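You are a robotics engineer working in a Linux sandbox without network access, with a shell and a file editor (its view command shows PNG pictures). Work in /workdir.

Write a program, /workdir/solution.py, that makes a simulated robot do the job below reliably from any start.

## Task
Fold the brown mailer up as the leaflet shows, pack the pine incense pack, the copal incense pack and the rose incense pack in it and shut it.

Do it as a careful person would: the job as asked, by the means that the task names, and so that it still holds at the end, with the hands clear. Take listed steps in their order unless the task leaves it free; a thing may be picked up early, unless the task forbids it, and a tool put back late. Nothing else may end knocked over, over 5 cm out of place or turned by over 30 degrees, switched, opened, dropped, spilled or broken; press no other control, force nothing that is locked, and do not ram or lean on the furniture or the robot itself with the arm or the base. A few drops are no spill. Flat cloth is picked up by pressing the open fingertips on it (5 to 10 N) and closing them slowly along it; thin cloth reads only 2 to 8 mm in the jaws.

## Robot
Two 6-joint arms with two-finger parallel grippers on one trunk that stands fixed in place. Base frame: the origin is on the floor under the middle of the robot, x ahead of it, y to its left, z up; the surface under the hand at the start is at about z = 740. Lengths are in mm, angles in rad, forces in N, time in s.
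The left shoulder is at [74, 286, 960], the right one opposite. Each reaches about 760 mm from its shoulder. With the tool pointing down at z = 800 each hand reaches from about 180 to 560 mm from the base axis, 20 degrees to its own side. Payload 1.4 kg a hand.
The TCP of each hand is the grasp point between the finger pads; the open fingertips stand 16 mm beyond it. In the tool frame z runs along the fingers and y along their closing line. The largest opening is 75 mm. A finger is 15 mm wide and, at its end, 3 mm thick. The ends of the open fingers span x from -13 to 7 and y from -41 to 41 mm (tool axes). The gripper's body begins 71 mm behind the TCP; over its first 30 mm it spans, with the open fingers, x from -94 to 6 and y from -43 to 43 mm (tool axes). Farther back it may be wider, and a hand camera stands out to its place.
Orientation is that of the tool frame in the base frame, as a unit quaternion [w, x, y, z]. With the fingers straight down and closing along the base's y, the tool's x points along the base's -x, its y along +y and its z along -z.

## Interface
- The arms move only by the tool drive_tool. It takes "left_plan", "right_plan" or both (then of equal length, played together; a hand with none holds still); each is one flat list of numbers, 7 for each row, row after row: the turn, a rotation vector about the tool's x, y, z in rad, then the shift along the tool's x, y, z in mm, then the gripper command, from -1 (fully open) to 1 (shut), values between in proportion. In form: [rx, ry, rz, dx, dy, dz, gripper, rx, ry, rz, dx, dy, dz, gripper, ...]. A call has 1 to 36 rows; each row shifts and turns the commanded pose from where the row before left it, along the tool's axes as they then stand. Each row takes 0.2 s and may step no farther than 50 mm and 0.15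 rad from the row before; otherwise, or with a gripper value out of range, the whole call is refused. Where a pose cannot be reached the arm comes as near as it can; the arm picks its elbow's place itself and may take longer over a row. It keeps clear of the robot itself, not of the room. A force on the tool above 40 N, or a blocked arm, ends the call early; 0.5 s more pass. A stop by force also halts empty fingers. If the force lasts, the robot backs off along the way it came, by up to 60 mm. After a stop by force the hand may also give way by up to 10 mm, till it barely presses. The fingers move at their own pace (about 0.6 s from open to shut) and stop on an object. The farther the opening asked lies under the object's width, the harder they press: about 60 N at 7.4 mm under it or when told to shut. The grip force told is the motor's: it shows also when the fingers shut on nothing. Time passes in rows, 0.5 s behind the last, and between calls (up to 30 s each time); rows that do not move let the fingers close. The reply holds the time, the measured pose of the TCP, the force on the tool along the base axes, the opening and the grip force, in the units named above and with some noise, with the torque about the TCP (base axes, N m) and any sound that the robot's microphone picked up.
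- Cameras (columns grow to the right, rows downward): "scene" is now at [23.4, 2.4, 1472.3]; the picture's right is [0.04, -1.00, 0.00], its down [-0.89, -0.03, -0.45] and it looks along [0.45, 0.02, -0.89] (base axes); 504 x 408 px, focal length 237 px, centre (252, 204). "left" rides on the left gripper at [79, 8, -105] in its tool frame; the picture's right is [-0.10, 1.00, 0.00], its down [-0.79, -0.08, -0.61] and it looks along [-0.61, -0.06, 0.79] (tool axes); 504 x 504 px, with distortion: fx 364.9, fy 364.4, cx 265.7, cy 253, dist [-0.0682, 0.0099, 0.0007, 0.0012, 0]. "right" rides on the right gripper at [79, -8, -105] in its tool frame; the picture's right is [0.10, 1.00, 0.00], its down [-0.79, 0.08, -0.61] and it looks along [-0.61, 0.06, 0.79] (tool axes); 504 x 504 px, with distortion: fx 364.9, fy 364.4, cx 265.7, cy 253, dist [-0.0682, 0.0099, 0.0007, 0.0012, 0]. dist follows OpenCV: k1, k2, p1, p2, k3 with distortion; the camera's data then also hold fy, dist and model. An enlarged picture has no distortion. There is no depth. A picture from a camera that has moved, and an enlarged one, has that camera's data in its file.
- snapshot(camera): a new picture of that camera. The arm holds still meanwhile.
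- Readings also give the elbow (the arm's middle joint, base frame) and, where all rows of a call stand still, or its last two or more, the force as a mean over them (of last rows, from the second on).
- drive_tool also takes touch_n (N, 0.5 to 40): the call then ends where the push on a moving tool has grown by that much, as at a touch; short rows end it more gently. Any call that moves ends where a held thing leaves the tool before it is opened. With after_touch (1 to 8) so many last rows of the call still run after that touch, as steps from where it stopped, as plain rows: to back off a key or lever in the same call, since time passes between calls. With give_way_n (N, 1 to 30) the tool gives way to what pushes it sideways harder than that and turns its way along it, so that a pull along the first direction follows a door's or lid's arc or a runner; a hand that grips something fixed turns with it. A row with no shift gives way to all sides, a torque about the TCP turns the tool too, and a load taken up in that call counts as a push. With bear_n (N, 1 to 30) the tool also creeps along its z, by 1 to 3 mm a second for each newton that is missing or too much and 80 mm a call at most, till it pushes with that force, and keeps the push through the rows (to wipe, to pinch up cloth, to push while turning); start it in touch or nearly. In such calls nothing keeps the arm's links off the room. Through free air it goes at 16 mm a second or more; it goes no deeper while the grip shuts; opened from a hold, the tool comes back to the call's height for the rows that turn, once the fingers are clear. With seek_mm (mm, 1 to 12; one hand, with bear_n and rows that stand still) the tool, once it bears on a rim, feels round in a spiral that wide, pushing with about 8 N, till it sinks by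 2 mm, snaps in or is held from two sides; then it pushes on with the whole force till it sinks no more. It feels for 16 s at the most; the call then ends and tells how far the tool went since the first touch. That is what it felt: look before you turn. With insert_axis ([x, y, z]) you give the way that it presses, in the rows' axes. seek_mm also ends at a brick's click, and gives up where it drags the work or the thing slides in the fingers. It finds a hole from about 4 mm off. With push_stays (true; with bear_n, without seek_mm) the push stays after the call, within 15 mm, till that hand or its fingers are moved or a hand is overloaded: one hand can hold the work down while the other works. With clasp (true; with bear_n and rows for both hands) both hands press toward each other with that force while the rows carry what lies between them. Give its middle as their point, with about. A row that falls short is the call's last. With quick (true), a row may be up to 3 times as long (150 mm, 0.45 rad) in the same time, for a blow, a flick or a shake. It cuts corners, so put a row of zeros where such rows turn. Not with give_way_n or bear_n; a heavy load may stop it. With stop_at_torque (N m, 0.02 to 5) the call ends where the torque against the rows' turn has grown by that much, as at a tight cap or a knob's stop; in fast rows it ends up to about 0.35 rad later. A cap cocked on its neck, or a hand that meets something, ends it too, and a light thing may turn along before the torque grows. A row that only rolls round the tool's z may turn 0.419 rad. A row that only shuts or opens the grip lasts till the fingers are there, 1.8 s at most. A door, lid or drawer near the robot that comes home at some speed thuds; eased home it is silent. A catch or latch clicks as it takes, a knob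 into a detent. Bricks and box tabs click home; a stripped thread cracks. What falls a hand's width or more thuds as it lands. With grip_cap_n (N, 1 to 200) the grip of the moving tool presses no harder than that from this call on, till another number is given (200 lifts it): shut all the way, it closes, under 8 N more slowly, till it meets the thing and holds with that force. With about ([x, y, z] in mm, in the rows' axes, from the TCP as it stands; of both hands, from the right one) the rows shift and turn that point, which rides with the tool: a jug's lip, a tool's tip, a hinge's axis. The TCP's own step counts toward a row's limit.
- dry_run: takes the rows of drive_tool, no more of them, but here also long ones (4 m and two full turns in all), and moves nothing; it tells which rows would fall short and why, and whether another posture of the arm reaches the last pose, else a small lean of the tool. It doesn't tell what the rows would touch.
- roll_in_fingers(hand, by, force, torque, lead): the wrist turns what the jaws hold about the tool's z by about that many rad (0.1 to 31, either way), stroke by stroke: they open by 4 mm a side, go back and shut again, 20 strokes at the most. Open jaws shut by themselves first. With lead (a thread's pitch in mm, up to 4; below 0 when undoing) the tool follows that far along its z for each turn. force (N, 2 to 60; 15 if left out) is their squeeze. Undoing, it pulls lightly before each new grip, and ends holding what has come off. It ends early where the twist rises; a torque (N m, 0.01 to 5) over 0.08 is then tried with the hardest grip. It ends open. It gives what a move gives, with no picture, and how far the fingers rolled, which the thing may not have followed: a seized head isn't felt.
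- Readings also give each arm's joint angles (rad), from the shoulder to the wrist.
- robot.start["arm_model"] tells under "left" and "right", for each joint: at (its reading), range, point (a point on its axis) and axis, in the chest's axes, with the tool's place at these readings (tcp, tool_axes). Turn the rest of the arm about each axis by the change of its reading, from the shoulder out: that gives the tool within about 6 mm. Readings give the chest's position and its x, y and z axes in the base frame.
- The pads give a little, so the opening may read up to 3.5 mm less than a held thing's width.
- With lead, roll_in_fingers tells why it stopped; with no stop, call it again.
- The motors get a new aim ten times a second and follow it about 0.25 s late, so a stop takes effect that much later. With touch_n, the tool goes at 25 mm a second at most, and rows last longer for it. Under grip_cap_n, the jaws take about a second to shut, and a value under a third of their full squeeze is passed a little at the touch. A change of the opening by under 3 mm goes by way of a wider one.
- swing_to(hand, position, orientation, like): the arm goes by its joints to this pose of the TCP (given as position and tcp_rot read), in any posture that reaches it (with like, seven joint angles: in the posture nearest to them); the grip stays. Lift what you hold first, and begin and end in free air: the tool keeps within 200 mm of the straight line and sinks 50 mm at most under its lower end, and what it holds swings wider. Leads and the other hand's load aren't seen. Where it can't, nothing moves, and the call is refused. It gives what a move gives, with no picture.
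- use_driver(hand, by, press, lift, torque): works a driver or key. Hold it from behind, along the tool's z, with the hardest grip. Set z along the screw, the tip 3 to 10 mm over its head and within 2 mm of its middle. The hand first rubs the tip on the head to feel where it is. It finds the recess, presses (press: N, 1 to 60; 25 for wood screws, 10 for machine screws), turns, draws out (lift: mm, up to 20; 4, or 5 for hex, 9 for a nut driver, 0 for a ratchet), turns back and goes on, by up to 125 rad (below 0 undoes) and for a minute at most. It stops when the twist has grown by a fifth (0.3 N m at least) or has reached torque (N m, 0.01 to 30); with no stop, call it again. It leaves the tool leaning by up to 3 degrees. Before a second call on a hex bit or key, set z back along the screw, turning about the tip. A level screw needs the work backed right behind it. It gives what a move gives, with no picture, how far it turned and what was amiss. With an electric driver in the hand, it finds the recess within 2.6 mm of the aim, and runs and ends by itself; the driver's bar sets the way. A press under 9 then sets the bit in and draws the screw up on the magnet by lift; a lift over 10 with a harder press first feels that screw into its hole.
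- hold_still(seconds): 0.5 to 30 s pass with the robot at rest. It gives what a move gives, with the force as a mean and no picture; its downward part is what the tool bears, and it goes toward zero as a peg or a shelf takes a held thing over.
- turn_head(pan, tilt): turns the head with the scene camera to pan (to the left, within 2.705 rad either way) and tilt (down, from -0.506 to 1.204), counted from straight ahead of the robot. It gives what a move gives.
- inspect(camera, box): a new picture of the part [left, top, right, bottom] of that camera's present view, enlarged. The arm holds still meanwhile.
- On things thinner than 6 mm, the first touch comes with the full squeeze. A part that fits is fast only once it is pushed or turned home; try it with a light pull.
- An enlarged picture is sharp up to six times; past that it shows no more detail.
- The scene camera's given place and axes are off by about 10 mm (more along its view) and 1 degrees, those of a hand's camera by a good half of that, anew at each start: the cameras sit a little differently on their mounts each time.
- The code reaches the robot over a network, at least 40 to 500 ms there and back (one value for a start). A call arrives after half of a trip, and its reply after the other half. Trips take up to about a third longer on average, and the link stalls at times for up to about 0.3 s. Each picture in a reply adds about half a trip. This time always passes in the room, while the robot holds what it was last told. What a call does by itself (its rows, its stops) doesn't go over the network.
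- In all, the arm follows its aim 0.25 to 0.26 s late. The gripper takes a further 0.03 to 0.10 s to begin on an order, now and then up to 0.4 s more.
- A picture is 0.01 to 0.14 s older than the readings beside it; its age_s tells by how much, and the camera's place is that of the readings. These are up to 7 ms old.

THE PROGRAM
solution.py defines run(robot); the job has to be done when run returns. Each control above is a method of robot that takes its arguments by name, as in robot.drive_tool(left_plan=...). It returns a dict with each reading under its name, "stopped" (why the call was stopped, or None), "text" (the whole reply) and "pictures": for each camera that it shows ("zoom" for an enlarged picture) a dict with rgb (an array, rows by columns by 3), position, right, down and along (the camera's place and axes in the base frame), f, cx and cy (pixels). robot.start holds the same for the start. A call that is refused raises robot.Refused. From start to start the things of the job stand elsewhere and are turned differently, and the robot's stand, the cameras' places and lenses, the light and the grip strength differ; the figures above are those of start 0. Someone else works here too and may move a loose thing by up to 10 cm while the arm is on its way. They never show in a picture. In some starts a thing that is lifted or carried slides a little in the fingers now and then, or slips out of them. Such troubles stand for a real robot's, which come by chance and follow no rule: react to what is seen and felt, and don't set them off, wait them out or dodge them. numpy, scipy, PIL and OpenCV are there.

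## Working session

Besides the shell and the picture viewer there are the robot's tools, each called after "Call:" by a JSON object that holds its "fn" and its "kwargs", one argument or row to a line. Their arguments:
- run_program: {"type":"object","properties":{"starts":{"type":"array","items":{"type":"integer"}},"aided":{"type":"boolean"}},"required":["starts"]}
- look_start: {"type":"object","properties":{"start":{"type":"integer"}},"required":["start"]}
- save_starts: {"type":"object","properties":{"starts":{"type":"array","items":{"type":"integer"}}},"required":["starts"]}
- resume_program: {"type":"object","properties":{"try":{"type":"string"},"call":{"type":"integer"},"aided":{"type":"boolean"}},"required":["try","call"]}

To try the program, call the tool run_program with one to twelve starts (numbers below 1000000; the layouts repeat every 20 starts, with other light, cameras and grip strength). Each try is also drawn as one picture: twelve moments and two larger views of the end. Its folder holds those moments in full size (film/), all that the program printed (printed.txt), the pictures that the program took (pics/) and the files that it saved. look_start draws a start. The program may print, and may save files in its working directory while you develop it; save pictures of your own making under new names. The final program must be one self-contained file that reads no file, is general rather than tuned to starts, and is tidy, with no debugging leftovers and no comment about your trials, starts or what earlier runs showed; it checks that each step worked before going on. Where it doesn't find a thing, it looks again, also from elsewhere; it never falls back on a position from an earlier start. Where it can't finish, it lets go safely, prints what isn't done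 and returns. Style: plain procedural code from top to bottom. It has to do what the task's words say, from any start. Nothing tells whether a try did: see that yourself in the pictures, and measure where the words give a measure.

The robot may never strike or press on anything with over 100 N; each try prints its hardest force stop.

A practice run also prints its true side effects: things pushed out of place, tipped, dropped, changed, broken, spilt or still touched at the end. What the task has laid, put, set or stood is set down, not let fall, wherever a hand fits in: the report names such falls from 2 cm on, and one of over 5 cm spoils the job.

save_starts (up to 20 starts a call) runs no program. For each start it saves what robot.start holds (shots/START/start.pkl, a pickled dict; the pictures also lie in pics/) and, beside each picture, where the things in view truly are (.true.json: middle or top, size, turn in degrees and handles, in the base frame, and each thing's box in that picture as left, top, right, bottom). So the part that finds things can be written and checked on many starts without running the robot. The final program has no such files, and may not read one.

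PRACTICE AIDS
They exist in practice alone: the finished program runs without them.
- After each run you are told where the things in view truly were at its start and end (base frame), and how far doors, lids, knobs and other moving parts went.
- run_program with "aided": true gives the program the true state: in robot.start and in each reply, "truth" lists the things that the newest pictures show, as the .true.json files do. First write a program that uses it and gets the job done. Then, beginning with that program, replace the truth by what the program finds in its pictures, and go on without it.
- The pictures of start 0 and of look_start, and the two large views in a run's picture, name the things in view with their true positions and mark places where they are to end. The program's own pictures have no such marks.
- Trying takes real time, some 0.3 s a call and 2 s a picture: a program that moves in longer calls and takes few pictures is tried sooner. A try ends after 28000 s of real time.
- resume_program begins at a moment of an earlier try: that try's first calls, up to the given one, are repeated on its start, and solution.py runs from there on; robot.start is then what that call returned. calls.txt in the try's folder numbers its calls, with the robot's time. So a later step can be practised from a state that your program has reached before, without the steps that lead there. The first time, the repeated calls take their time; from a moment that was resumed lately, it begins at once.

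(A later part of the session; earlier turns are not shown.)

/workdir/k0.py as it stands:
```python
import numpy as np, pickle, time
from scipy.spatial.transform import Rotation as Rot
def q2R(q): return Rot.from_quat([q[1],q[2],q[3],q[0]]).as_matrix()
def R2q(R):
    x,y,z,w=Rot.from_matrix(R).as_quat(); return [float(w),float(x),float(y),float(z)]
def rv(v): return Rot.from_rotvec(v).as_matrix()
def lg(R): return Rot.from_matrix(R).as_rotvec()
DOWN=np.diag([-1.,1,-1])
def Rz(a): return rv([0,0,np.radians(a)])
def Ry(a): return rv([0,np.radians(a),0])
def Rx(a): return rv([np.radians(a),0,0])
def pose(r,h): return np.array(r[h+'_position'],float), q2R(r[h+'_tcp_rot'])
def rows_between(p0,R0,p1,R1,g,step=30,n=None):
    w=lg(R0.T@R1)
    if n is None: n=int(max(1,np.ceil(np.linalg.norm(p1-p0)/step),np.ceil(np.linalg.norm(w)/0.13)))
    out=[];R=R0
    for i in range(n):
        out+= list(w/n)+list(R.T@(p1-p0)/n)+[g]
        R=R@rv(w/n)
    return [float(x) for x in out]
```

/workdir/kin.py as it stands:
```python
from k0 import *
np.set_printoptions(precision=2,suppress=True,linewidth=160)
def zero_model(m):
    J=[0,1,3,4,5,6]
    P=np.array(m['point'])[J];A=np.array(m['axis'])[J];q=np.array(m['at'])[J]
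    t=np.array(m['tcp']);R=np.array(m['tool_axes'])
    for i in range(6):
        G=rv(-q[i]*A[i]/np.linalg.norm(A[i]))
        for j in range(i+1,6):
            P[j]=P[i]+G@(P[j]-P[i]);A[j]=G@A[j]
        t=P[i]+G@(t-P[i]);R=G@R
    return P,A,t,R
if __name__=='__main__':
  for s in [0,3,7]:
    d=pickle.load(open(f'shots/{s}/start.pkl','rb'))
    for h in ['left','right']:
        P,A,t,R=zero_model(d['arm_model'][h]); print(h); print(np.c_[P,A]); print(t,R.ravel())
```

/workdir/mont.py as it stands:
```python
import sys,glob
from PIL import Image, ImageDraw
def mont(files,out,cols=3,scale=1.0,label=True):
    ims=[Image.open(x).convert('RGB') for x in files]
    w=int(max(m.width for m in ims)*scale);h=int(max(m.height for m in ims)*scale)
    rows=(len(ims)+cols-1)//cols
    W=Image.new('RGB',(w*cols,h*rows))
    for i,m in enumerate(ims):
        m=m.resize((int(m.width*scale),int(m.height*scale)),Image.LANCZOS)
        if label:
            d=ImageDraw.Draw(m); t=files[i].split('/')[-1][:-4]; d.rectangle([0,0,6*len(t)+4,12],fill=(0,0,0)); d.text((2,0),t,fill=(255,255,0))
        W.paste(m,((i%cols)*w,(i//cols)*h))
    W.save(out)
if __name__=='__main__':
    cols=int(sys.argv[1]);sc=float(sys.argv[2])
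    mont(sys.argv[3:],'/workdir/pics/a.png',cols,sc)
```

```bash
cd /workdir; cat > rect.py <<'E'
from kin import *
import cv2,json,glob
from PIL import Image
def loadpic(f):
    c=json.load(open(f[:-4]+'.json')); c={k:(np.array(v) if isinstance(v,list) else v) for k,v in c.items()}
    c['rgb']=np.array(Image.open(f).convert('RGB')); return c
def proj(c,P):
    d=P-c['position']; z=d@c['along']; x=d@c['right']/z; y=d@c['down']/z
    if 'dist' in c:
        k1,k2,p1,p2,_=c['dist']; r=x*x+y*y; k=1+k1*r+k2*r*r
        x,y=x*k+2*p1*x*y+p2*(r+2*x*x), y*k+p1*(r+2*y*y)+2*p2*x*y
    return np.stack([c['cx']+c['f']*x,c['cy']+c.get('fy',c['f'])*y],-1)
if __name__=='__main__':
    S=3
    u=np.arange(300,-140,-1/S);v=np.arange(285,-285,-1/S)
    U,V=np.meshgrid(u,v,indexing='ij')
    P=np.stack([U,V,U*0],-1)@Rz(-3).T+[362,-10,743]
    out=np.zeros(U.shape+(3,),np.uint8)
    for f in sorted(glob.glob('runs/004_start3/pics/*zoom.png'))[9:]:
        c=loadpic(f); q=proj(c,P).astype(np.float32)
        ok=(q[...,0]>2)&(q[...,0]<501)&(q[...,1]>2)&(q[...,1]<405)
        out[ok]=cv2.remap(c['rgb'],q[...,0],q[...,1],cv2.INTER_CUBIC)[ok]
    Image.fromarray(out).save('pics/rect.png')
    a=out.astype(float); g=np.log((a[...,0]+4)/(a[...,1]+4))
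    m=(cv2.GaussianBlur(g,(0,0),1)>0.08).astype(np.uint8)
    n,l=cv2.connectedComponents(m); m=(l==l[900,855]).astype(np.uint8)
    cs,_=cv2.findContours(m,cv2.RETR_CCOMP,cv2.CHAIN_APPROX_NONE)
    for c in cs:
        if len(c)<50: continue
        p=cv2.approxPolyDP(c,2.0,True)[:,0]
        print([(round(float(u[y]),1),round(float(v[x]),1)) for x,y in p])
E
python3 rect.py
```

```text
[(275.0, -57.0), (276.3, -50.3), (274.7, 100.7), (273.3, 107.3), (267.7, 115.7), (260.3, 120.0), (253.3, 121.3), (211.7, 120.3), (210.0, 124.7), (-114.7, 88.3), (-113.7, 28.7), (-108.3, 26.7), (-104.3, 22.7), (-102.7, 17.7), (-104.7, 11.0), (-107.7, 8.0), (-112.7, 6.3), (-113.3, 5.0), (-111.3, -91.3), (-109.7, -92.3), (-108.7, -100.7), (119.0, -104.3), (120.0, -88.0), (122.7, -85.7), (123.0, -81.3), (124.0, -80.7), (128.3, -97.3), (132.3, -104.7), (196.3, -105.7), (205.7, -78.3), (207.0, -77.3), (212.0, -77.0), (214.3, -71.7), (253.3, -71.0), (262.0, -69.3), (269.3, -65.0)]
[(15.3, -84.0), (14.7, -87.3), (-4.3, -87.7), (-5.3, -86.7), (-5.3, -84.3), (-2.7, -83.0), (13.7, -82.7)]
```

View /workdir/pics/rect.png

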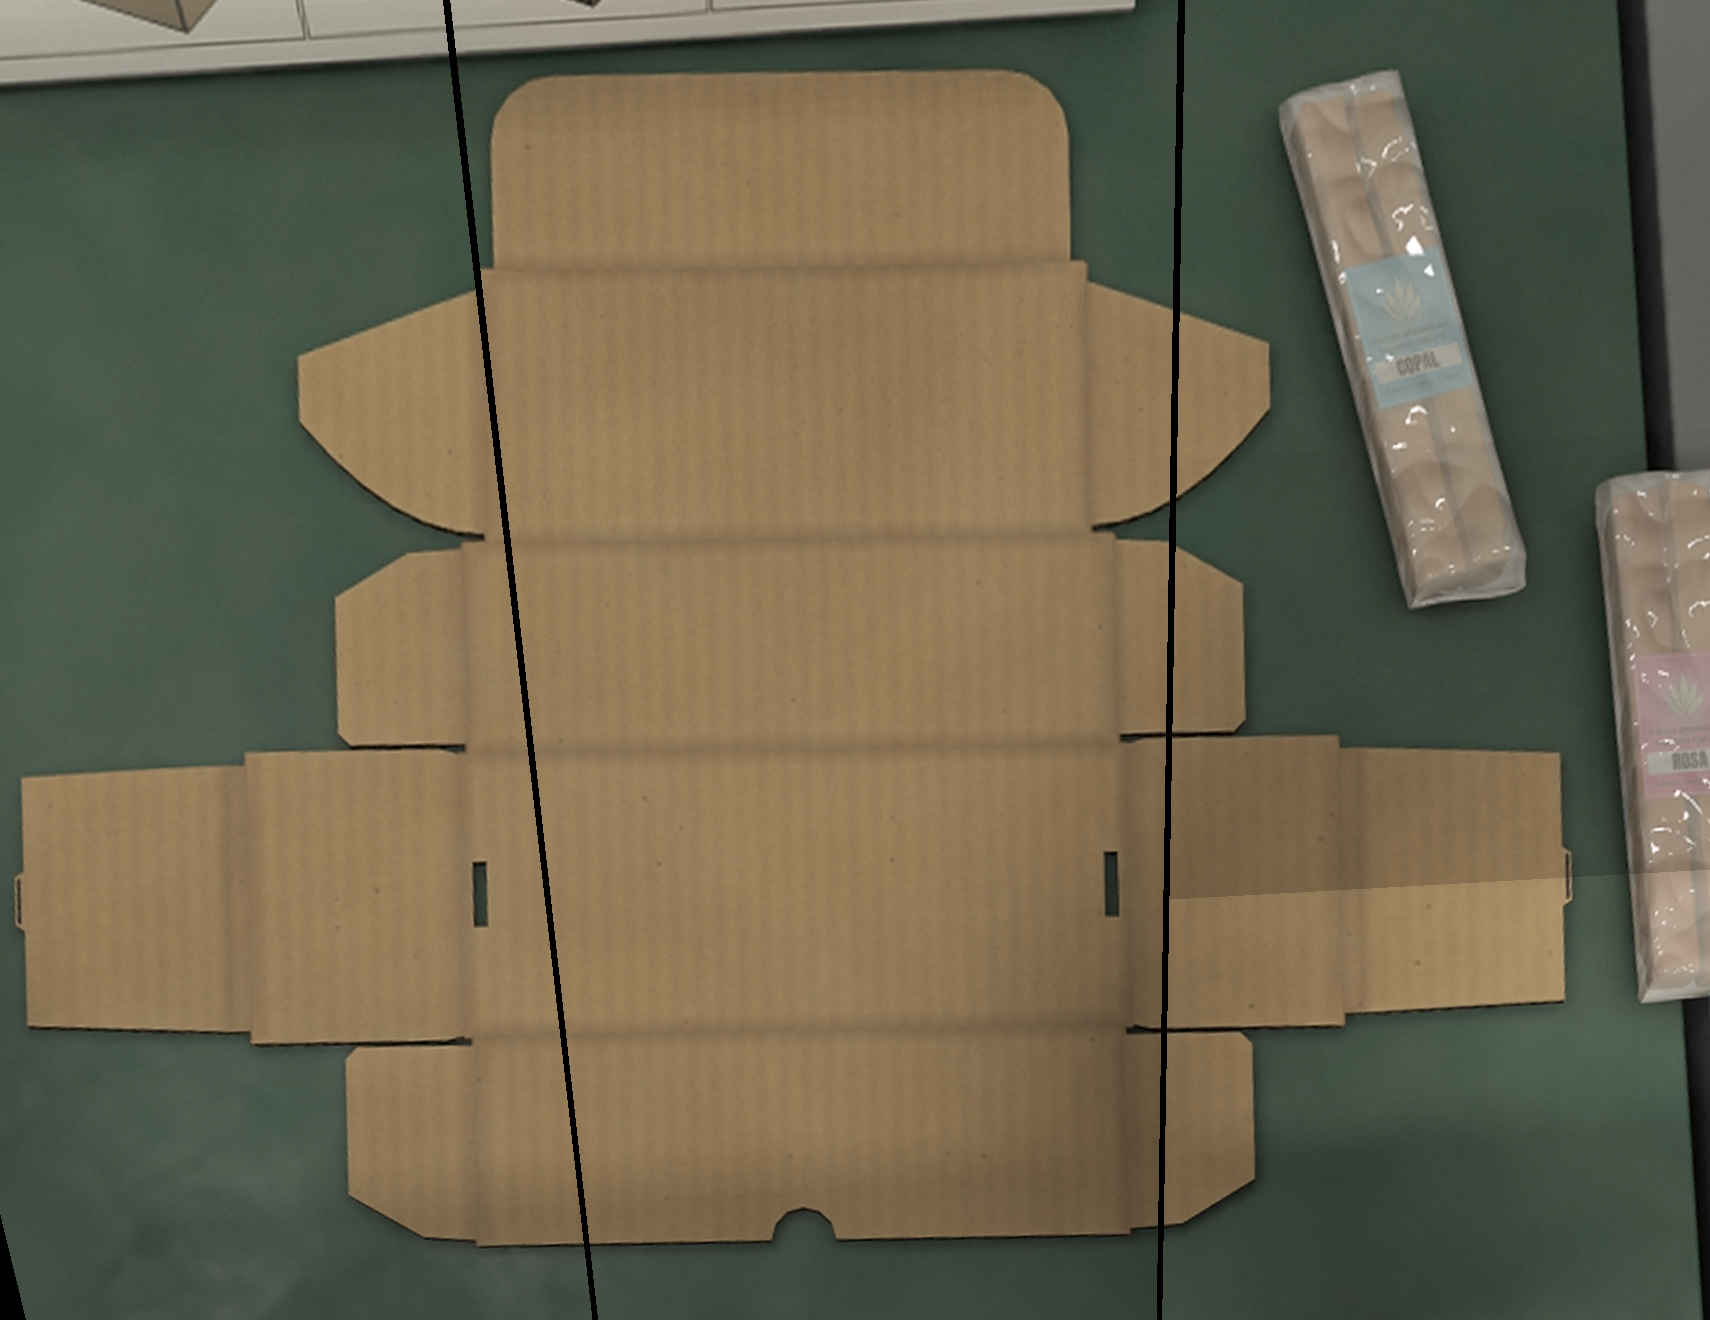

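```bash
cd /workdir; cat >> k0.py <<'E'
np.set_printoptions(precision=1,suppress=True,linewidth=160)
SIDE={'left':1,'right':-1}
LIM=np.array([[-2.583,3.019],[-1.536,2.059],[0.035,3.054],[-1.536,1.536],[0.035,3.107],[-2.059,2.059]])
def ik(h,p,R):
    s=SIDE[h]; W=p-R@[44,0,166.25]-[60,300*s,960]
    a=np.arctan2(W[1],W[0]); L=rv([0,0,-a])@R
    q5=-np.arcsin(np.clip(L[1,2],-1,1)); ph=np.arctan2(L[0,2],L[2,2])
    if ph<-0.5: ph+=2*np.pi
    M=(rv([0,ph,0])@rv([q5,0,0])).T@L; q6=np.arctan2(M[1,0],M[0,0])
    x=np.hypot(W[0],W[1])-20-74*np.sin(ph); z=W[2]-74*np.cos(ph)
    l1,l2=264,np.hypot(60,245); c=(x*x+z*z-l1*l1-l2*l2)/(2*l1*l2)
    if abs(c)>1: return None
    e=np.arccos(c); q2=np.arctan2(x,z)-np.arctan2(l2*np.sin(e),l1+l2*c); q3=e+np.arctan2(60,245)
    return np.array([-s*a,q2,q3,ph-q2-q3,np.pi/2-s*q5,-s*q6])
def margin(h,p,R):
    q=ik(h,np.array(p,float),R)
    return -9 if q is None else min((q-LIM[:,0]).min(),(LIM[:,1]-q).min())
def frame(z,x):
    z=np.array(z,float);z/=np.linalg.norm(z);x=np.array(x,float);x-=z*(x@z);x/=np.linalg.norm(x)
    return np.c_[x,np.cross(z,x),z]
def q7(q): return [float(x) for x in [q[0],q[1],0,*q[2:]]]
def zoomat(robot,P,half):
    c=robot.start['pictures']['scene']; d=np.array(P)-c['position']; z=d@c['along']
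    x=c['cx']+c['f']*(d@c['right'])/z; y=c['cy']+c['f']*(d@c['down'])/z
    hw=half*c['f']/z
    return robot.inspect(camera='scene',box=[int(x-hw),int(y-hw*.81),int(x+hw),int(y+hw*.81)])
E
cat > t.py <<'E'
from k0 import *
np.set_printoptions(precision=3)
for s in [0,1,5]:
    d=pickle.load(open(f'shots/{s}/start.pkl','rb'))
    for h in SIDE: print(ik(h,*pose(d,h)),d[h+'_joint angles'])
C=np.array([28,0,1477.])
for P in [[420,0,1080],[420,100,1000],[500,100,1000]]:
  P=np.array(P,float);d=P-C;d/=np.linalg.norm(d)
  for zz in [[0,-1,0],[1,-1,0],[1,0,0]]:
    z=np.array(zz,float);z-=d*(z@d);z/=np.linalg.norm(z)
    for sg in [1,-1]:
        R=frame(z,sg*np.cross(d,z)); print(P,zz,sg,margin('left',P,R))
E
python3 t.py
```

```text
[0.76  0.286 1.426 1.426 1.568 0.758] [0.761, 0.286, 0.0, 1.426, 1.428, 1.569, 0.759]
[0.082 0.282 1.615 1.241 1.567 0.08 ] [0.082, 0.283, 0.0, 1.613, 1.243, 1.567, 0.08]
[0.521 0.24  1.669 1.227 1.575 0.519] [0.522, 0.241, 0.0, 1.667, 1.229, 1.574, 0.52]
[0.615 0.403 1.453 1.284 1.575 0.611] [0.614, 0.401, 0.0, 1.454, 1.285, 1.574, 0.611]
[0.295 0.255 1.649 1.234 1.566 0.295] [0.295, 0.255, 0.0, 1.649, 1.234, 1.564, 0.295]
[0.568 0.319 1.567 1.252 1.566 0.564] [0.567, 0.319, 0.0, 1.567, 1.253, 1.566, 0.565]
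[ 420.    0. 1080.] [0, -1, 0] 1 0.2943522542586049
[ 420.    0. 1080.] [0, -1, 0] -1 -0.29085743940721587
[ 420.    0. 1080.] [1, -1, 0] 1 -0.14487983348474986
[ 420.    0. 1080.] [1, -1, 0] -1 -0.32528450000312215
[ 420.    0. 1080.] [1, 0, 0] 1 -0.8578945188250544
[ 420.    0. 1080.] [1, 0, 0] -1 -0.7127140229563276
[ 420.  100. 1000.] [0, -1, 0] 1 0.19756282738715272
[ 420.  100. 1000.] [0, -1, 0] -1 -0.7146160132039086
[ 420.  100. 1000.] [1, -1, 0] 1 -0.33457430614823647
[ 420.  100. 1000.] [1, -1, 0] -1 -0.6121543594013903
[ 420.  100. 1000.] [1, 0, 0] 1 -1.0739097404387237
[ 420.  100. 1000.] [1, 0, 0] -1 -0.9668813930232862
[ 500.  100. 1000.] [0, -1, 0] 1 0.17533162990406828
[ 500.  100. 1000.] [0, -1, 0] -1 -0.7850550105842187
[ 500.  100. 1000.] [1, -1, 0] 1 -0.22374287023860084
[ 500.  100. 1000.] [1, -1, 0] -1 -0.4371505376910676
[ 500.  100. 1000.] [1, 0, 0] 1 -0.8527076904121826
[ 500.  100. 1000.] [1, 0, 0] -1 -0.7654030457130636
```

```bash
cd /workdir; cat k0.py > solution.py; cat >> solution.py <<'E'
def run(robot):
    r=robot.start; LOG=[]
    PARK={'left':[300,480,1000.],'right':[300,-480,1000.]}
    def sw(h,p,R):
        return robot.swing_to(hand=h,position=[float(x) for x in p],orientation=R2q(R),like=q7(ik(h,np.array(p,float),R)))
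    sw('right',PARK['right'],DOWN); sw('left',PARK['left'],DOWN)
    B=np.array([t['centre'] for t in r['truth'] if t['name']=='brown mailer'][0]) if isinstance(r['truth'],list) else None
    LOG.append(('scene',zoomat(robot,B+[70,0,0],330)))
    C=r['pictures']['scene']['position']
    P=np.array([420,0,1080.]);d=P-C;d/=np.linalg.norm(d)
    z=np.array([0,-1.,0]);z-=d*(z@d);z/=np.linalg.norm(z);R=frame(z,np.cross(d,z))
    sw('left',P,R)
    robot.drive_tool(left_plan=[0,0,0,0,0,0,1])
    LOG.append(('side',zoomat(robot,P-z*110,170))); LOG.append(('side',zoomat(robot,P-z*35,70)))
    LOG.append(('side',robot.snapshot(camera='left')))
    robot.drive_tool(left_plan=[0,0,0,0,0,0,-1])
    LOG.append(('side',zoomat(robot,P-z*35,70)))
    sw('left',PARK['left'],DOWN)
    rng=np.random.default_rng(0)
    for h in ['left','right']:
        n=0
        while n<22:
            R=rv(rng.uniform(-1,1,3)*[.7,.7,0])@Rz(rng.uniform(-100,100))@DOWN
            p=B+[rng.uniform(-100,100),rng.uniform(-150,150),rng.uniform(70,200)]
            if margin(h,p,R)<0.1 or (p-R@[44,0,166])[0]<170: continue
            c=p+R@[79,0,-105]; a=R@[-.61,0,.79]
            if a[2]>-0.6: continue
            hit=c+a*(743-c[2])/a[2]
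            if np.hypot(*(hit-B-[50,0,0])[:2])>130: continue
            try: sw(h,p,R)
            except robot.Refused as e: print(e); continue
            robot.hold_still(seconds=0.5)
            LOG.append((h,robot.snapshot(camera=h))); n+=1
        sw(h,PARK[h],DOWN)
    pickle.dump((robot.start,LOG),open('cal.pkl','wb'))
    print(LOG[-1][1].keys())
E
```

```text
(no output)
```

Call:
{"fn": "run_program", "kwargs": {
  "starts": [3,0],
  "aided": true
}}

```text
start 3: the program ran to its end; ended at 124 s after 145 calls; force stops 0; side effects: none; picture: runs/006_start3/film.png
truly, at the start (base frame, mm): brown mailer middle [362.0, -10.0, 741.0], turned -93.0 degrees; pine incense pack middle [450.0, 313.0, 748.0], turned -72.0 degrees; brown mailer inside top [366.0, -10.0, 743.0], turned -93.0 degrees; copal incense pack middle [530.0, -226.0, 748.0], turned -79.0 degrees; rose incense pack middle [392.0, -311.0, 748.0], turned -89.0 degrees; brown mailer right inner wall middle [352.0, -236.0, 741.0], turned to -0.0 degrees (shut 90.0, open 0.0); brown mailer right wall top middle [353.0, -198.0, 741.0], turned to -0.0 degrees (shut 90.0, open 0.0); brown mailer right outer wall middle [355.0, -159.0, 741.0], turned to -0.0 degrees (shut 90.0, open 0.0); brown mailer right back ear middle [437.0, -145.0, 741.0], turned to 0.0 degrees (shut 90.0, open 0.0); brown mailer right front ear middle [275.0, -137.0, 741.0], turned to -0.0 degrees (shut 90.0, open 0.0); brown mailer right lid wing middle [519.0, -145.0, 741.0], turned to 0.0 degrees (shut 90.0, open 0.0); mould wall middle [377.0, -455.0, 763.0], turned -90.0 degrees; blue t-shirt middle [489.0, 640.0, 742.0], its own corners (two of the hem, then the upper outer ends)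 [[229.0, 822.0, 742.0], [229.0, 458.0, 743.0], [616.0, 365.0, 743.0], [616.0, 915.0, 743.0]], the middle of its top edge [713.0, 640.0, 742.0], 100% lying open; mould wall middle [346.0, -455.0, 763.0], turned -90.0 degrees; mould wall middle [408.0, -455.0, 763.0], turned -90.0 degrees; mould wall middle [315.0, -455.0, 763.0], turned -90.0 degrees
truly, at the end (base frame, mm): brown mailer middle [362.0, -10.0, 741.0], turned -93.0 degrees; pine incense pack middle [450.0, 313.0, 748.0], turned -72.0 degrees; brown mailer inside top [366.0, -10.0, 743.0], turned -93.0 degrees; copal incense pack middle [530.0, -226.0, 748.0], turned -79.0 degrees; rose incense pack middle [392.0, -311.0, 748.0], turned -89.0 degrees; mould wall middle [315.0, -455.0, 763.0], turned -90.0 degrees; mould wall middle [346.0, -455.0, 763.0], turned -90.0 degrees; mould wall middle [377.0, -455.0, 763.0], turned -90.0 degrees; mould wall middle [408.0, -455.0, 763.0], turned -90.0 degrees; rammer middle [446.0, -455.0, 771.0], turned -90.0 degrees; parts rack middle [420.0, -455.0, 749.0], turned -90.0 degrees; rammer middle [486.0, -455.0, 771.0], turned -90.0 degrees; rammer middle [526.0, -455.0, 771.0], turned -90.0 degrees; blue t-shirt middle [489.0, 640.0, 742.0], its own corners (two of the hem, then the upper outer ends) [[229.0, 822.0, 742.0], [229.0, 458.0, 743.0], [616.0, 365.0, 743.0], [616.0, 915.0, 743.0]], the middle of its top edge [713.0, 640.0, 742.0], 100% lying open; brown mailer right inner wall middle [352.0, -236.0, 741.0], turned to -0.0 degrees (shut 90.0, open 0.0); brown mailer left inner wall middle [372.0, 215.0, 741.0], turned to -0.0 degrees (shut 90.0, open 0.0)
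truly, parts that move: brown mailer right inner wall turns from 90 (shut) to 0 (open) degrees: -0 at the start, -0 to -0 on the way, -0 at the end; brown mailer right wall top turns from 90 (shut) to 0 (open) degrees: -0 at the start, -0 to -0 on the way, -0 at the end; brown mailer right outer wall turns from 90 (shut) to 0 (open) degrees: -0 at the start, -0 to -0 on the way, -0 at the end; brown mailer right back ear turns from 90 (shut) to 0 (open) degrees: 0 at the start, 0 to 0 on the way, 0 at the end; brown mailer right front ear turns from 90 (shut) to 0 (open) degrees: -0 at the start, -0 to -0 on the way, -0 at the end; brown mailer right lid wing turns from 90 (shut) to 0 (open) degrees: 0 at the start, 0 to 0 on the way, 0 at the end; brown mailer left inner wall turns from 90 (shut) to 0 (open) degrees: -0 at the start, -0 to -0 on the way, -0 at the end; brown mailer back wall turns from 90 (shut) to 0 (open) degrees: -0 at the start, -0 to -0 on the way, -0 at the end
dict_keys(['stopped', 'text', 'taken', 'truth', 'pictures'])

start 0: the program ran to its end; ended at 150 s after 145 calls; force stops 0; side effects: none; picture: runs/006_start0/film.png
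truly, at the start (base frame, mm): brown mailer middle [307.0, -18.0, 741.0], turned -89.0 degrees; pine incense pack middle [286.0, 317.0, 748.0], turned -98.0 degrees; brown mailer inside top [311.0, -18.0, 743.0], turned -89.0 degrees; copal incense pack middle [499.0, -243.0, 748.0], turned -89.0 degrees; rose incense pack middle [408.0, -350.0, 748.0], turned 74.0 degrees; brown mailer right inner wall middle [309.0, -243.0, 741.0], turned to -0.0 degrees (shut 90.0, open 0.0); brown mailer right wall top middle [309.0, -205.0, 741.0], turned to -0.0 degrees (shut 90.0, open 0.0); brown mailer right outer wall middle [309.0, -167.0, 741.0], turned to -0.0 degrees (shut 90.0, open 0.0); brown mailer right back ear middle [390.0, -147.0, 741.0], turned to 0.0 degrees (shut 90.0, open 0.0); brown mailer left front ear middle [224.0, 112.0, 741.0], turned to -0.0 degrees (shut 90.0, open 0.0); brown mailer left outer wall middle [305.0, 131.0, 741.0], turned to -0.0 degrees (shut 90.0, open 0.0); brown mailer right lid wing middle [471.0, -144.0, 741.0], turned to 0.0 degrees (shut 90.0, open 0.0); brown mailer front wall middle [224.0, -19.0, 741.0], turned to -0.0 degrees (shut 90.0, open 0.0); brown mailer right front ear middle [227.0, -149.0, 741.0], turned to -0.0 degrees (shut 90.0, open 0.0); brown mailer left wall top middle [305.0, 170.0, 741.0], turned to -0.0 degrees (shut 90.0, open 0.0); brown mailer left back ear middle [387.0, 114.0, 741.0], turned to 0.0 degrees (shut 90.0, open 0.0)
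truly, at the end (base frame, mm): brown mailer middle [307.0, -18.0, 741.0], turned -89.0 degrees; pine incense pack middle [286.0, 317.0, 748.0], turned -98.0 degrees; brown mailer inside top [311.0, -18.0, 743.0], turned -89.0 degrees; copal incense pack middle [499.0, -243.0, 748.0], turned -89.0 degrees; rose incense pack middle [408.0, -350.0, 748.0], turned 74.0 degrees; mould wall middle [296.0, -505.0, 763.0], turned -90.0 degrees; mould wall middle [327.0, -505.0, 763.0], turned -90.0 degrees; mould wall middle [265.0, -505.0, 763.0], turned -90.0 degrees; mould wall middle [358.0, -505.0, 763.0], turned -90.0 degrees; rammer middle [396.0, -505.0, 771.0], turned -90.0 degrees; parts rack middle [370.0, -505.0, 749.0], turned -90.0 degrees; rammer middle [436.0, -505.0, 771.0], turned -90.0 degrees; rammer middle [476.0, -505.0, 771.0], turned -90.0 degrees; blue t-shirt middle [439.0, 590.0, 742.0], its own corners (two of the hem, then the upper outer ends) [[179.0, 772.0, 742.0], [179.0, 408.0, 743.0], [566.0, 315.0, 743.0], [566.0, 865.0, 743.0]], the middle of its top edge [663.0, 590.0, 742.0], 100% lying open; brown mailer right inner wall middle [309.0, -243.0, 741.0], turned to -0.0 degrees (shut 90.0, open 0.0); brown mailer right wall top middle [309.0, -205.0, 741.0], turned to -0.0 degrees (shut 90.0, open 0.0)
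truly, parts that move: brown mailer right inner wall turns from 90 (shut) to 0 (open) degrees: -0 at the start, -0 to -0 on the way, -0 at the end; brown mailer right wall top turns from 90 (shut) to 0 (open) degrees: -0 at the start, -0 to -0 on the way, -0 at the end; brown mailer right outer wall turns from 90 (shut) to 0 (open) degrees: -0 at the start, -0 to -0 on the way, -0 at the end; brown mailer right back ear turns from 90 (shut) to 0 (open) degrees: 0 at the start, 0 to 0 on the way, 0 at the end; brown mailer left front ear turns from 90 (shut) to 0 (open) degrees: -0 at the start, -0 to -0 on the way, -0 at the end; brown mailer left outer wall turns from 90 (shut) to 0 (open) degrees: -0 at the start, -0 to -0 on the way, -0 at the end; brown mailer right lid wing turns from 90 (shut) to 0 (open) degrees: 0 at the start, 0 to 0 on the way, 0 at the end; brown mailer front wall turns from 90 (shut) to 0 (open) degrees: -0 at the start, -0 to -0 on the way, -0 at the end
dict_keys(['stopped', 'text', 'taken', 'truth', 'pictures'])
```

```bash
cd /workdir; ls runs/006_start3 runs/006_start3/pics | head -30; python3 -c "
import pickle
from PIL import Image
s,L=pickle.load(open('runs/006_start3/cal.pkl','rb'))
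print(L[-1][1]['text'],L[-1][1]['taken'])
for i in range(1,5):
    p=list(L[i][1]['pictures'].values())[0]; Image.fromarray(p['rgb']).save(f'pics/s{i}.png'); print({k:v for k,v in p.items() if k!='rgb'})
"; python3 mont.py 2 1.5 pics/s[1-4].png
```

```text
runs/006_start3:
cal.pkl
calls.txt
film
film.png
pics
printed.txt
solution.py

runs/006_start3/pics:
000_left.json
000_left.png
000_right.json
000_right.png
000_scene.json
000_scene.png
003_zoom.json
003_zoom.png
007_zoom.json
007_zoom.png
008_zoom.json
008_zoom.png
009_left.json
009_left.png
011_zoom.json
011_zoom.png
016_left.json
016_left.png
019_left.json
019_left.png
taken 
{'position': array([2.8500e+01, 2.0000e-01, 1.4768e+03]), 'right': array([ 0.003, -1.   ,  0.   ]), 'down': array([-0.864 , -0.0026, -0.5034]), 'along': array([ 0.5034,  0.0015, -0.864 ]), 'f': 797.9, 'cx': 413.9, 'cy': 410.9, 'age_s': 0.041}
{'position': array([2.8500e+01, 2.0000e-01, 1.4768e+03]), 'right': array([ 0.003, -1.   ,  0.   ]), 'down': array([-0.864 , -0.0026, -0.5034]), 'along': array([ 0.5034,  0.0015, -0.864 ]), 'f': 1924.3, 'cx': 375.5, 'cy': 703.1, 'age_s': 0.024}
{'position': array([ 367.9,  104. , 1019.5]), 'right': array([ 0.7675, -0.0015, -0.6411]), 'down': array([0.5077, 0.6121, 0.6063]), 'along': array([ 0.3915, -0.7908,  0.4705]), 'f': 364.9, 'cx': 265.7, 'cy': 253.0, 'fy': 364.4, 'dist': array([-0.0682,  0.0099,  0.0007,  0.0012,  0.    ]), 'model': 'radial', 'age_s': 0.05}
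{'position': array([2.8500e+01, 2.0000e-01, 1.4768e+03]), 'right': array([ 0.003, -1.   ,  0.   ]), 'down': array([-0.864 , -0.0026, -0.5034]), 'along': array([ 0.5034,  0.0015, -0.864 ]), 'f': 1924.3, 'cx': 375.5, 'cy': 703.1, 'age_s': 0.054}
```

View /workdir/pics/a.png

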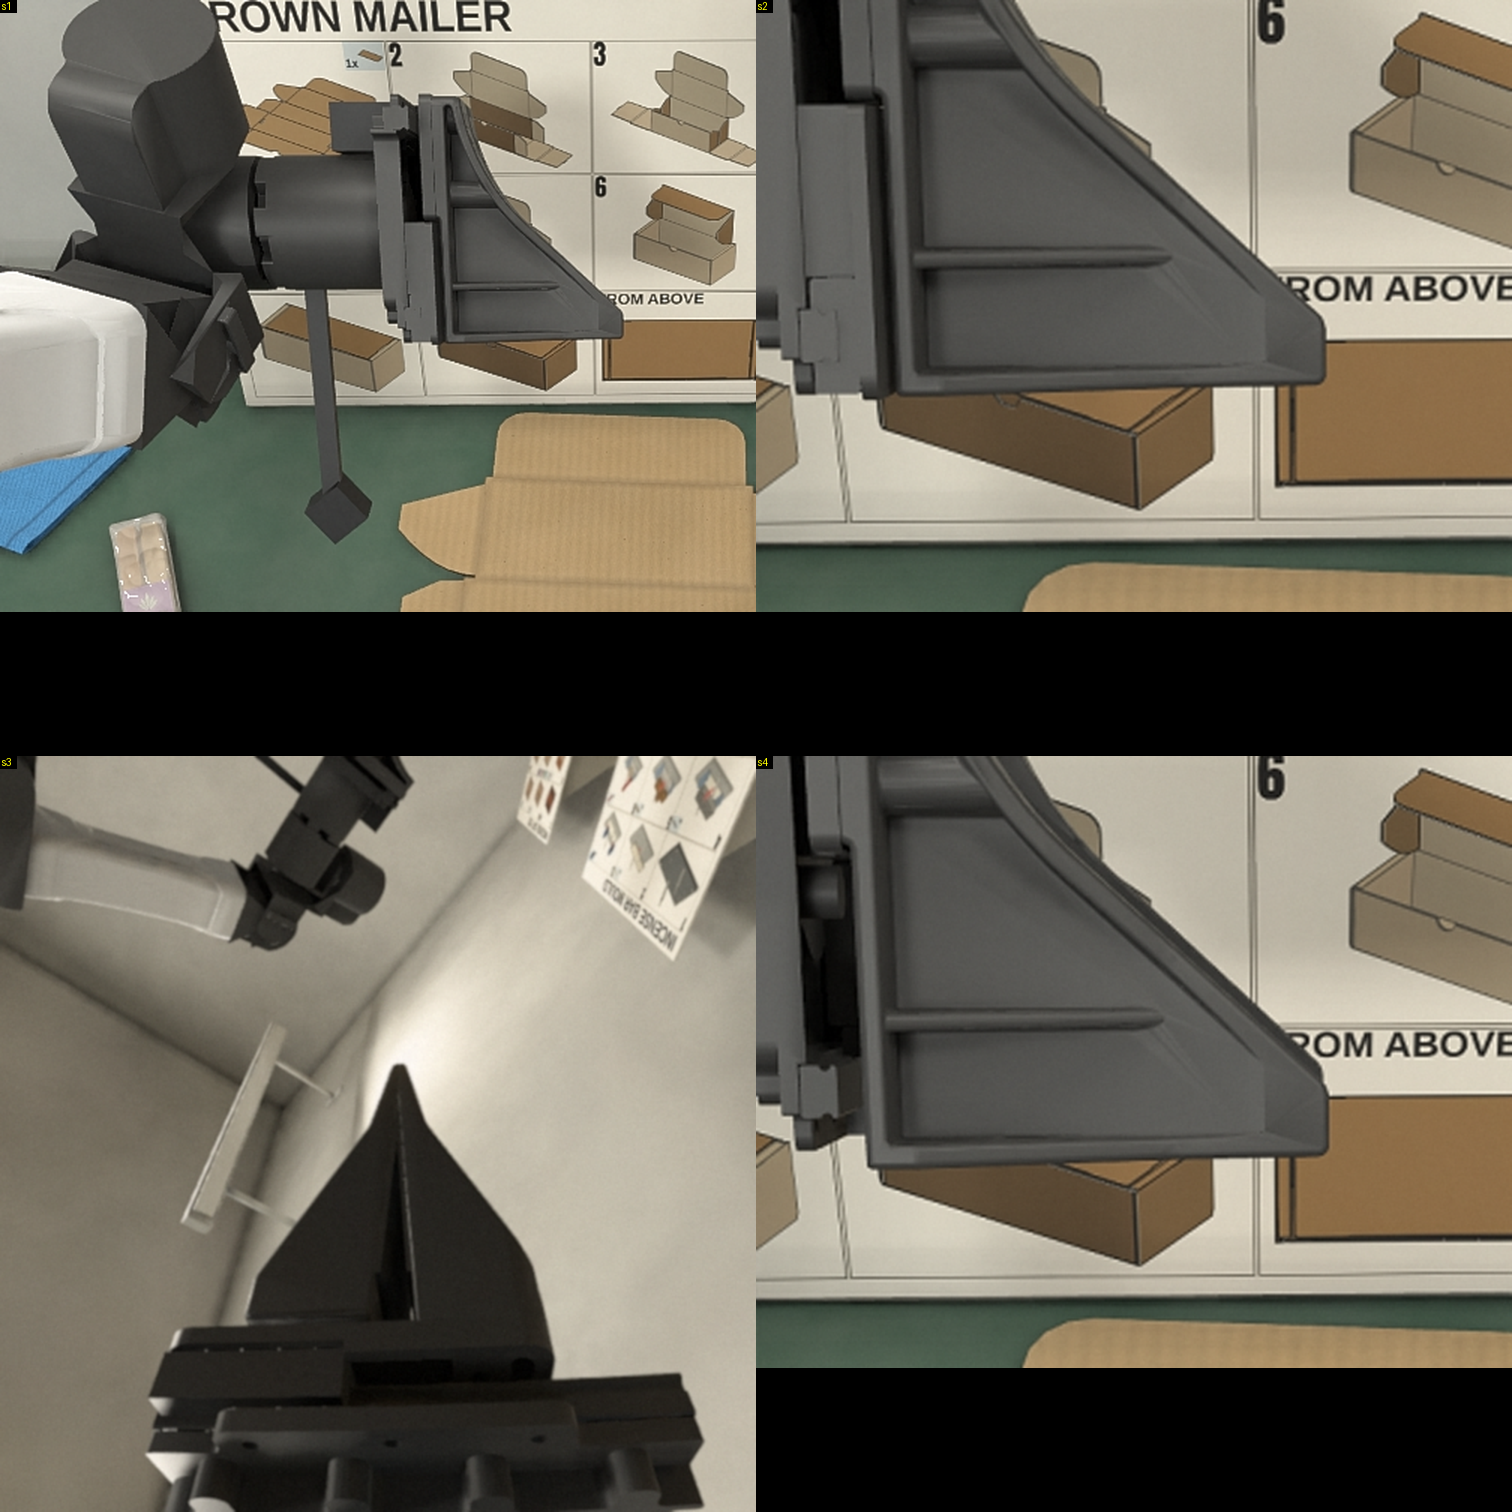

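```bash
cd /workdir
cat > vis0.py <<'E'
from rect import *
from scipy.optimize import least_squares
from scipy.ndimage import map_coordinates
HALF=[(-107.5,0),(-110.7,7.8),(-118.5,11),(-118.5,110),(-116.5,110),(-116,128),(-101.5,153),(-55,153),(-51.5,149.5),(-51.5,113),(-49,113),(-49,184.4),(-44.8,184.4),(-42,260),
(42,260),(44.8,184.4),(49,184.4),(49,113),(51.5,113),(51.5,149.5),(55,153),(101.5,153),(116,128),(116.5,110),(118.7,110),(118.7,103),(121.5,103),(124.5,117),(132.5,133.5),(144.5,149.5),(160,164),(182,164),(203.5,102),(210.6,102),(210.6,97.5),(255,97),(265,94.3),(272.5,87),(275.5,77),(275.5,0)]
def samples(H,step=5):
    H=np.array(H,float);P=[];N=[];I=[]
    for i,(a,b) in enumerate(zip(H[:-1],H[1:])):
        L=np.linalg.norm(b-a)
        if L<9 or (abs(abs(a[0])-50)<2 and abs(abs(b[0])-50)<2 and min(a[1],b[1])<120): 
            if L<60: continue
        t=(b-a)/L
        for s in np.arange(3,L-2.9,step):
            p=a+t*s
            if abs(abs(p[0])-49)<1 and p[1]<158: continue
            if p[1]>259 and abs(p[0])<13: continue
            for m in (1,-1):
                P.append([p[0],p[1]*m,0]);N.append([-t[1],t[0]*m,0]);I.append(i)
    return np.array(P),np.array(N),np.array(I)
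def moved(c,x):
    R=rv(x[:3]);d=dict(c);d['position']=c['position']+x[3:6]
    for k in ['right','down','along']: d[k]=R@c[k]
    return d
def edges(c,P,N,w,hand):
    a=c['rgb'].astype(np.float32)
    if 'g' not in c: c['g']=cv2.GaussianBlur(a[...,0]-a[...,1]*1.0,(0,0),0.8); c['l']=cv2.GaussianBlur(a[...,0],(0,0),0.6); c['r']=np.log((cv2.GaussianBlur(a[...,0],(0,0),1)+4)/(cv2.GaussianBlur(a[...,1],(0,0),1)+4))
    q=proj(c,P);n=proj(c,P+N)-q; t=proj(c,P+np.cross([0,0,1],N))-q; t/=np.linalg.norm(t,axis=1)[:,None]
    n-=t*(n*t).sum(1)[:,None]; n/=np.linalg.norm(n,axis=1)[:,None]
    s=np.arange(-w-5,w+5.01,0.5); Q=q[:,None]+n[:,None]*s[None,:,None]-0.5
    l=map_coordinates(c['l'],[Q[...,1],Q[...,0]],order=1,cval=np.nan); r=map_coordinates(c['r'],[Q[...,1],Q[...,0]],order=1,cval=np.nan)
    d=(l[:,8:-12]-l[:,12:-8]); ok=(r[:,2:-18]>0.1)&(r[:,20:]<-0.12)
    d=np.nan_to_num(d); e=np.where(ok,d,0); k=e.argmax(1); i=np.arange(len(k)); good=(e[i,k]>10)&(k>0)&(k<d.shape[1]-1)
    k=np.clip(k,1,d.shape[1]-2); A,B,C=d[i,k-1],d[i,k],d[i,k+1]
    off=s[10:-10][k]+0.5*np.clip(0.5*(A-C)/(A-2*B+C-1e-6),-1,1)
    good&=((P-c['position'])@c['along']>20)
    return q+n*off[:,None],n,good
def fitcam(c,P,N,ws=(40,25,12,6,3,3),x0=None):
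    x=np.zeros(6) if x0 is None else x0
    edges(c,P,N,2,0)
    for w in ws:
        q,n,g=edges(moved(c,x),P,N,w,0)
        f=lambda x: np.r_[((proj(moved(c,x),P[g])-q[g])*n[g]).sum(1),x[:3]/0.05*w/6,x[3:]/10*w/6]
        o=least_squares(f,x,loss='cauchy',f_scale=w/6,x_scale=[.01]*3+[3]*3); x=o.x
    res=((proj(moved(c,x),P)-q)*n).sum(1)
    return x,res,g
def draw(c,P,col=(255,0,0),im=None):
    im=c['rgb'].copy() if im is None else im
    for p in proj(c,P): 
        if abs(p).max()<3000: cv2.circle(im,(int(p[0]),int(p[1])),1,col,-1)
    return im
MOUNT={}
if __name__=='__main__':
  import sys
  P0,N0,I=samples(HALF)
  for run in ['006_start3','006_start0']:
    s,L=pickle.load(open(f'runs/{run}/cal.pkl','rb'))
    t=[t for t in s['truth'] if t['name']=='brown mailer'][0]
    R=Rz(t['yaw']+90);P=P0@R.T+[t['centre'][0],t['centre'][1],742.8];N=N0@R.T
    out=[];E=[]
    for k,(h,r) in enumerate(L):
        if h=='side': continue
        c=list(r['pictures'].values())[0]
        x,res,g=fitcam(c,P,N)
        if h!='scene':
            p0,R0=pose(s,h);c0=s['pictures'][h]; C0=np.c_[c0['right'],c0['down'],c0['along']];C=np.c_[c['right'],c['down'],c['along']]
            Rt=C@C0.T@R0; pt=c['position']-Rt@R0.T@(c0['position']-p0)
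            dt=x[3:]+(rv(x[:3])-np.eye(3))@(pt-c['position'])
            out.append((h,pt,Rt,x,dt,g.sum(),np.median(abs(res[g])),c['position']))
            if k%3==0: print(h,g.sum(),'%.2f'%np.median(abs(res[g])),np.degrees(x[:3]),x[3:],'tcp',dt,'tool',np.degrees(Rt.T@x[:3]),Rt.T@dt)
        else: print(h,g.sum(),'%.2f'%np.median(abs(res[g])),np.degrees(x[:3]),x[3:])
        if k%5==0: Image.fromarray(draw(moved(c,x),P[g],im=draw(c,P,(0,0,255)))).save(f'pics/f{k:02d}.png')
    pickle.dump(out,open(f'runs/{run}/fit.pkl','wb'))
E
python3 vis0.py; python3 mont.py 4 0.9 pics/f[0-3]?.png
```

```text
scene 299 0.17 [-0.62  0.08 -1.22] [-8.11 -4.05 10.12]
left 211 0.15 [-0.65 -2.89  0.16] [-4.47  3.51  1.38] tcp [1.49 2.34 4.38] tool [ 1.45 -2.16  1.44] [-0.2  -0.32 -5.17]
left 181 0.17 [-1.51 -2.91  0.22] [-8.6  -0.61  2.95] tcp [-3.31 -3.26  4.39] tool [ 3.26 -0.43  0.01] [ 4.84  0.6  -4.14]
left 108 0.23 [-1.32 -2.76 -0.12] [-12.14   0.83   5.96] tcp [-7.63 -1.47  9.26] tool [3.02 0.36 0.35] [  5.46   0.76 -10.76]
left 60 0.14 [-1.85 -2.12  0.24] [-2.93 -5.08  2.32] tcp [ 1.01 -8.43  3.05] tool [ 2.43 -1.4  -0.35] [ 2.05 -7.12 -5.15]
left 94 0.27 [-1.12 -1.41  0.3 ] [-6.55 -2.04  5.11] tcp [-3.79 -3.66  7.79] tool [-0.79 -1.41 -0.85] [-1.61 -1.99 -9.05]
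left 182 0.16 [-1.53 -2.24  0.05] [-6.02 -2.06  0.99] tcp [-1.79 -4.88  4.46] tool [ 1.18 -2.44  0.14] [ 1.33 -5.28 -4.14]
left 97 0.14 [-1.38 -2.25  0.16] [-4.59  2.19 -0.39] tcp [ 0.33 -0.68  1.66] tool [ 1.62 -1.91  0.84] [ 0.43 -0.98 -1.48]
right 17 0.11 [-0.9  -4.49  2.59] [-5.44  3.2   1.86] tcp [-1.96  4.49  5.31] tool [ 2.79 -2.47 -3.71] [-1.11  6.13 -3.67]
right 0 nan [0. 0. 0.] [0. 0. 0.] tcp [0. 0. 0.] tool [0. 0. 0.] [0. 0. 0.]
right 0 nan [0. 0. 0.] [0. 0. 0.] tcp [0. 0. 0.] tool [0. 0. 0.] [0. 0. 0.]
right 24 0.10 [-2.   -3.73  1.82] [-6.8  14.13 -2.47] tcp [ 0.08 13.91  4.66] tool [-0.64 -3.99 -2.21] [ 6.97 12.17 -4.3 ]
right 40 0.07 [-2.17 -4.08  0.85] [-9.91  5.99  6.18] tcp [-2.82  3.5  12.36] tool [-1.84 -2.11 -3.78] [ 8.84  5.53 -8.02]
right 16 0.13 [ 0.98 -3.12  1.71] [0.13 3.26 1.75] tcp [4.8  7.1  6.06] tool [-0.09 -3.05 -2.07] [-5.94  6.42 -5.81]
right 13 0.14 [-0.23 -2.61  0.67] [3.76 0.55 4.52] tcp [9.41 0.68 6.97] tool [-1.89 -0.63 -1.84] [ 0.19 10.9  -4.34]
right 11 0.09 [ 0.43 -3.5   2.63] [-7.53  3.34  2.5 ] tcp [-1.46  7.22  6.67] tool [-0.73 -2.59 -3.48] [ 4.43  7.77 -4.32]
scene 256 0.15 [0.04 0.21 1.72] [-15.43  -6.97   9.56]
left 221 0.16 [2.22 2.66 4.39] [  6.52 -16.48   4.01] tcp [ 3.52 -8.24  0.53] tool [-0.93 -0.38 -5.5 ] [-0.53 -8.5   2.83]
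left 43 0.24 [ 2.68 -1.44  5.22] [-19.06  -6.12   0.47] tcp [-10.18  -0.17  -2.46] tool [-1.57  1.55 -5.62] [ 2.69 -9.41  3.74]
left 114 0.23 [-0.95 -0.5   4.74] [-14.6    4.71  -9.85] tcp [-7.86  6.25 -8.34] tool [ 0.02  1.67 -4.56] [  3.95 -11.98   3.36]
left 106 0.28 [-0.15 -3.1   4.59] [-12.36  -4.83 -14.97] tcp [ -4.9    0.68 -11.01] tool [-1.45  0.91 -5.27] [ 0.82 -8.93  8.08]
left 124 0.13 [0.8  0.92 5.32] [-13.5  -12.12  -1.35] tcp [-8.12 -4.32 -3.52] tool [-1.27  1.07 -5.2 ] [ 4.   -8.53  2.9 ]
left 86 0.16 [2.43 1.28 5.07] [ 12.38 -10.53  -7.77] tcp [ 7.46 -1.63 -7.65] tool [-1.   -1.37 -5.51] [-6.04 -5.96  6.69]
left 86 0.19 [1.08 2.22 4.83] [12.26 -8.42 -2.8 ] tcp [ 6.6  -1.59 -4.67] tool [-0.69 -1.02 -5.28] [-4.29 -4.87  5.08]
right 154 0.13 [-1.7   0.68  1.86] [ 8.73 -7.8  -6.4 ] tcp [ 5.19 -8.75 -9.3 ] tool [ 0.94  1.93 -1.48] [  0.89 -12.31   6.14]
right 212 0.12 [-1.67  0.91  1.83] [ 8.57 -5.94 -5.77] tcp [ 4.9  -6.07 -9.07] tool [ 0.42  1.93 -1.75] [ 1.51 -8.88  7.87]
right 112 0.21 [-1.08  0.79  2.26] [ 8.26 -7.1  -8.49] tcp [  4.08  -5.87 -10.91] tool [ 0.41  1.97 -1.69] [ -0.29 -10.82   7.28]
right 84 0.13 [0.67 0.42 1.76] [ 2.01 -6.37 -5.83] tcp [-0.52 -4.82 -5.24] tool [ 0.75  1.22 -1.3 ] [-3.76 -5.95  1.18]
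right 124 0.18 [-1.17  1.1   2.26] [ 8.51 -9.33 -7.27] tcp [ 4.45 -9.27 -9.4 ] tool [ 0.88  1.83 -1.89] [ -1.71 -11.83   7.16]
right 55 0.09 [1.31 1.26 0.96] [-1.31 -2.3  -3.95] tcp [-3.24 -0.55 -3.6 ] tool [ 1.63  0.79 -0.98] [-2.07 -1.09  4.28]
right 110 0.08 [0.66 0.3  1.93] [ 0.79 -5.68 -9.06] tcp [-1.86 -3.6  -8.47] tool [ 0.51  1.32 -1.5 ] [-3.25 -7.34  4.89]
right 111 0.14 [-1.26  1.22  2.01] [ 6.3  -8.74 -6.12] tcp [ 2.72 -8.92 -8.27] tool [ 1.06  1.69 -1.78] [ -1.04 -10.15   7.16]
numpy/_core/fromnumeric.py:3860: RuntimeWarning: Mean of empty slice.
  return _methods._mean(a, axis=axis, dtype=dtype,
numpy/_core/_methods.py:144: RuntimeWarning: invalid value encountered in scalar divide
  ret = ret.dtype.type(ret / rcount)
```

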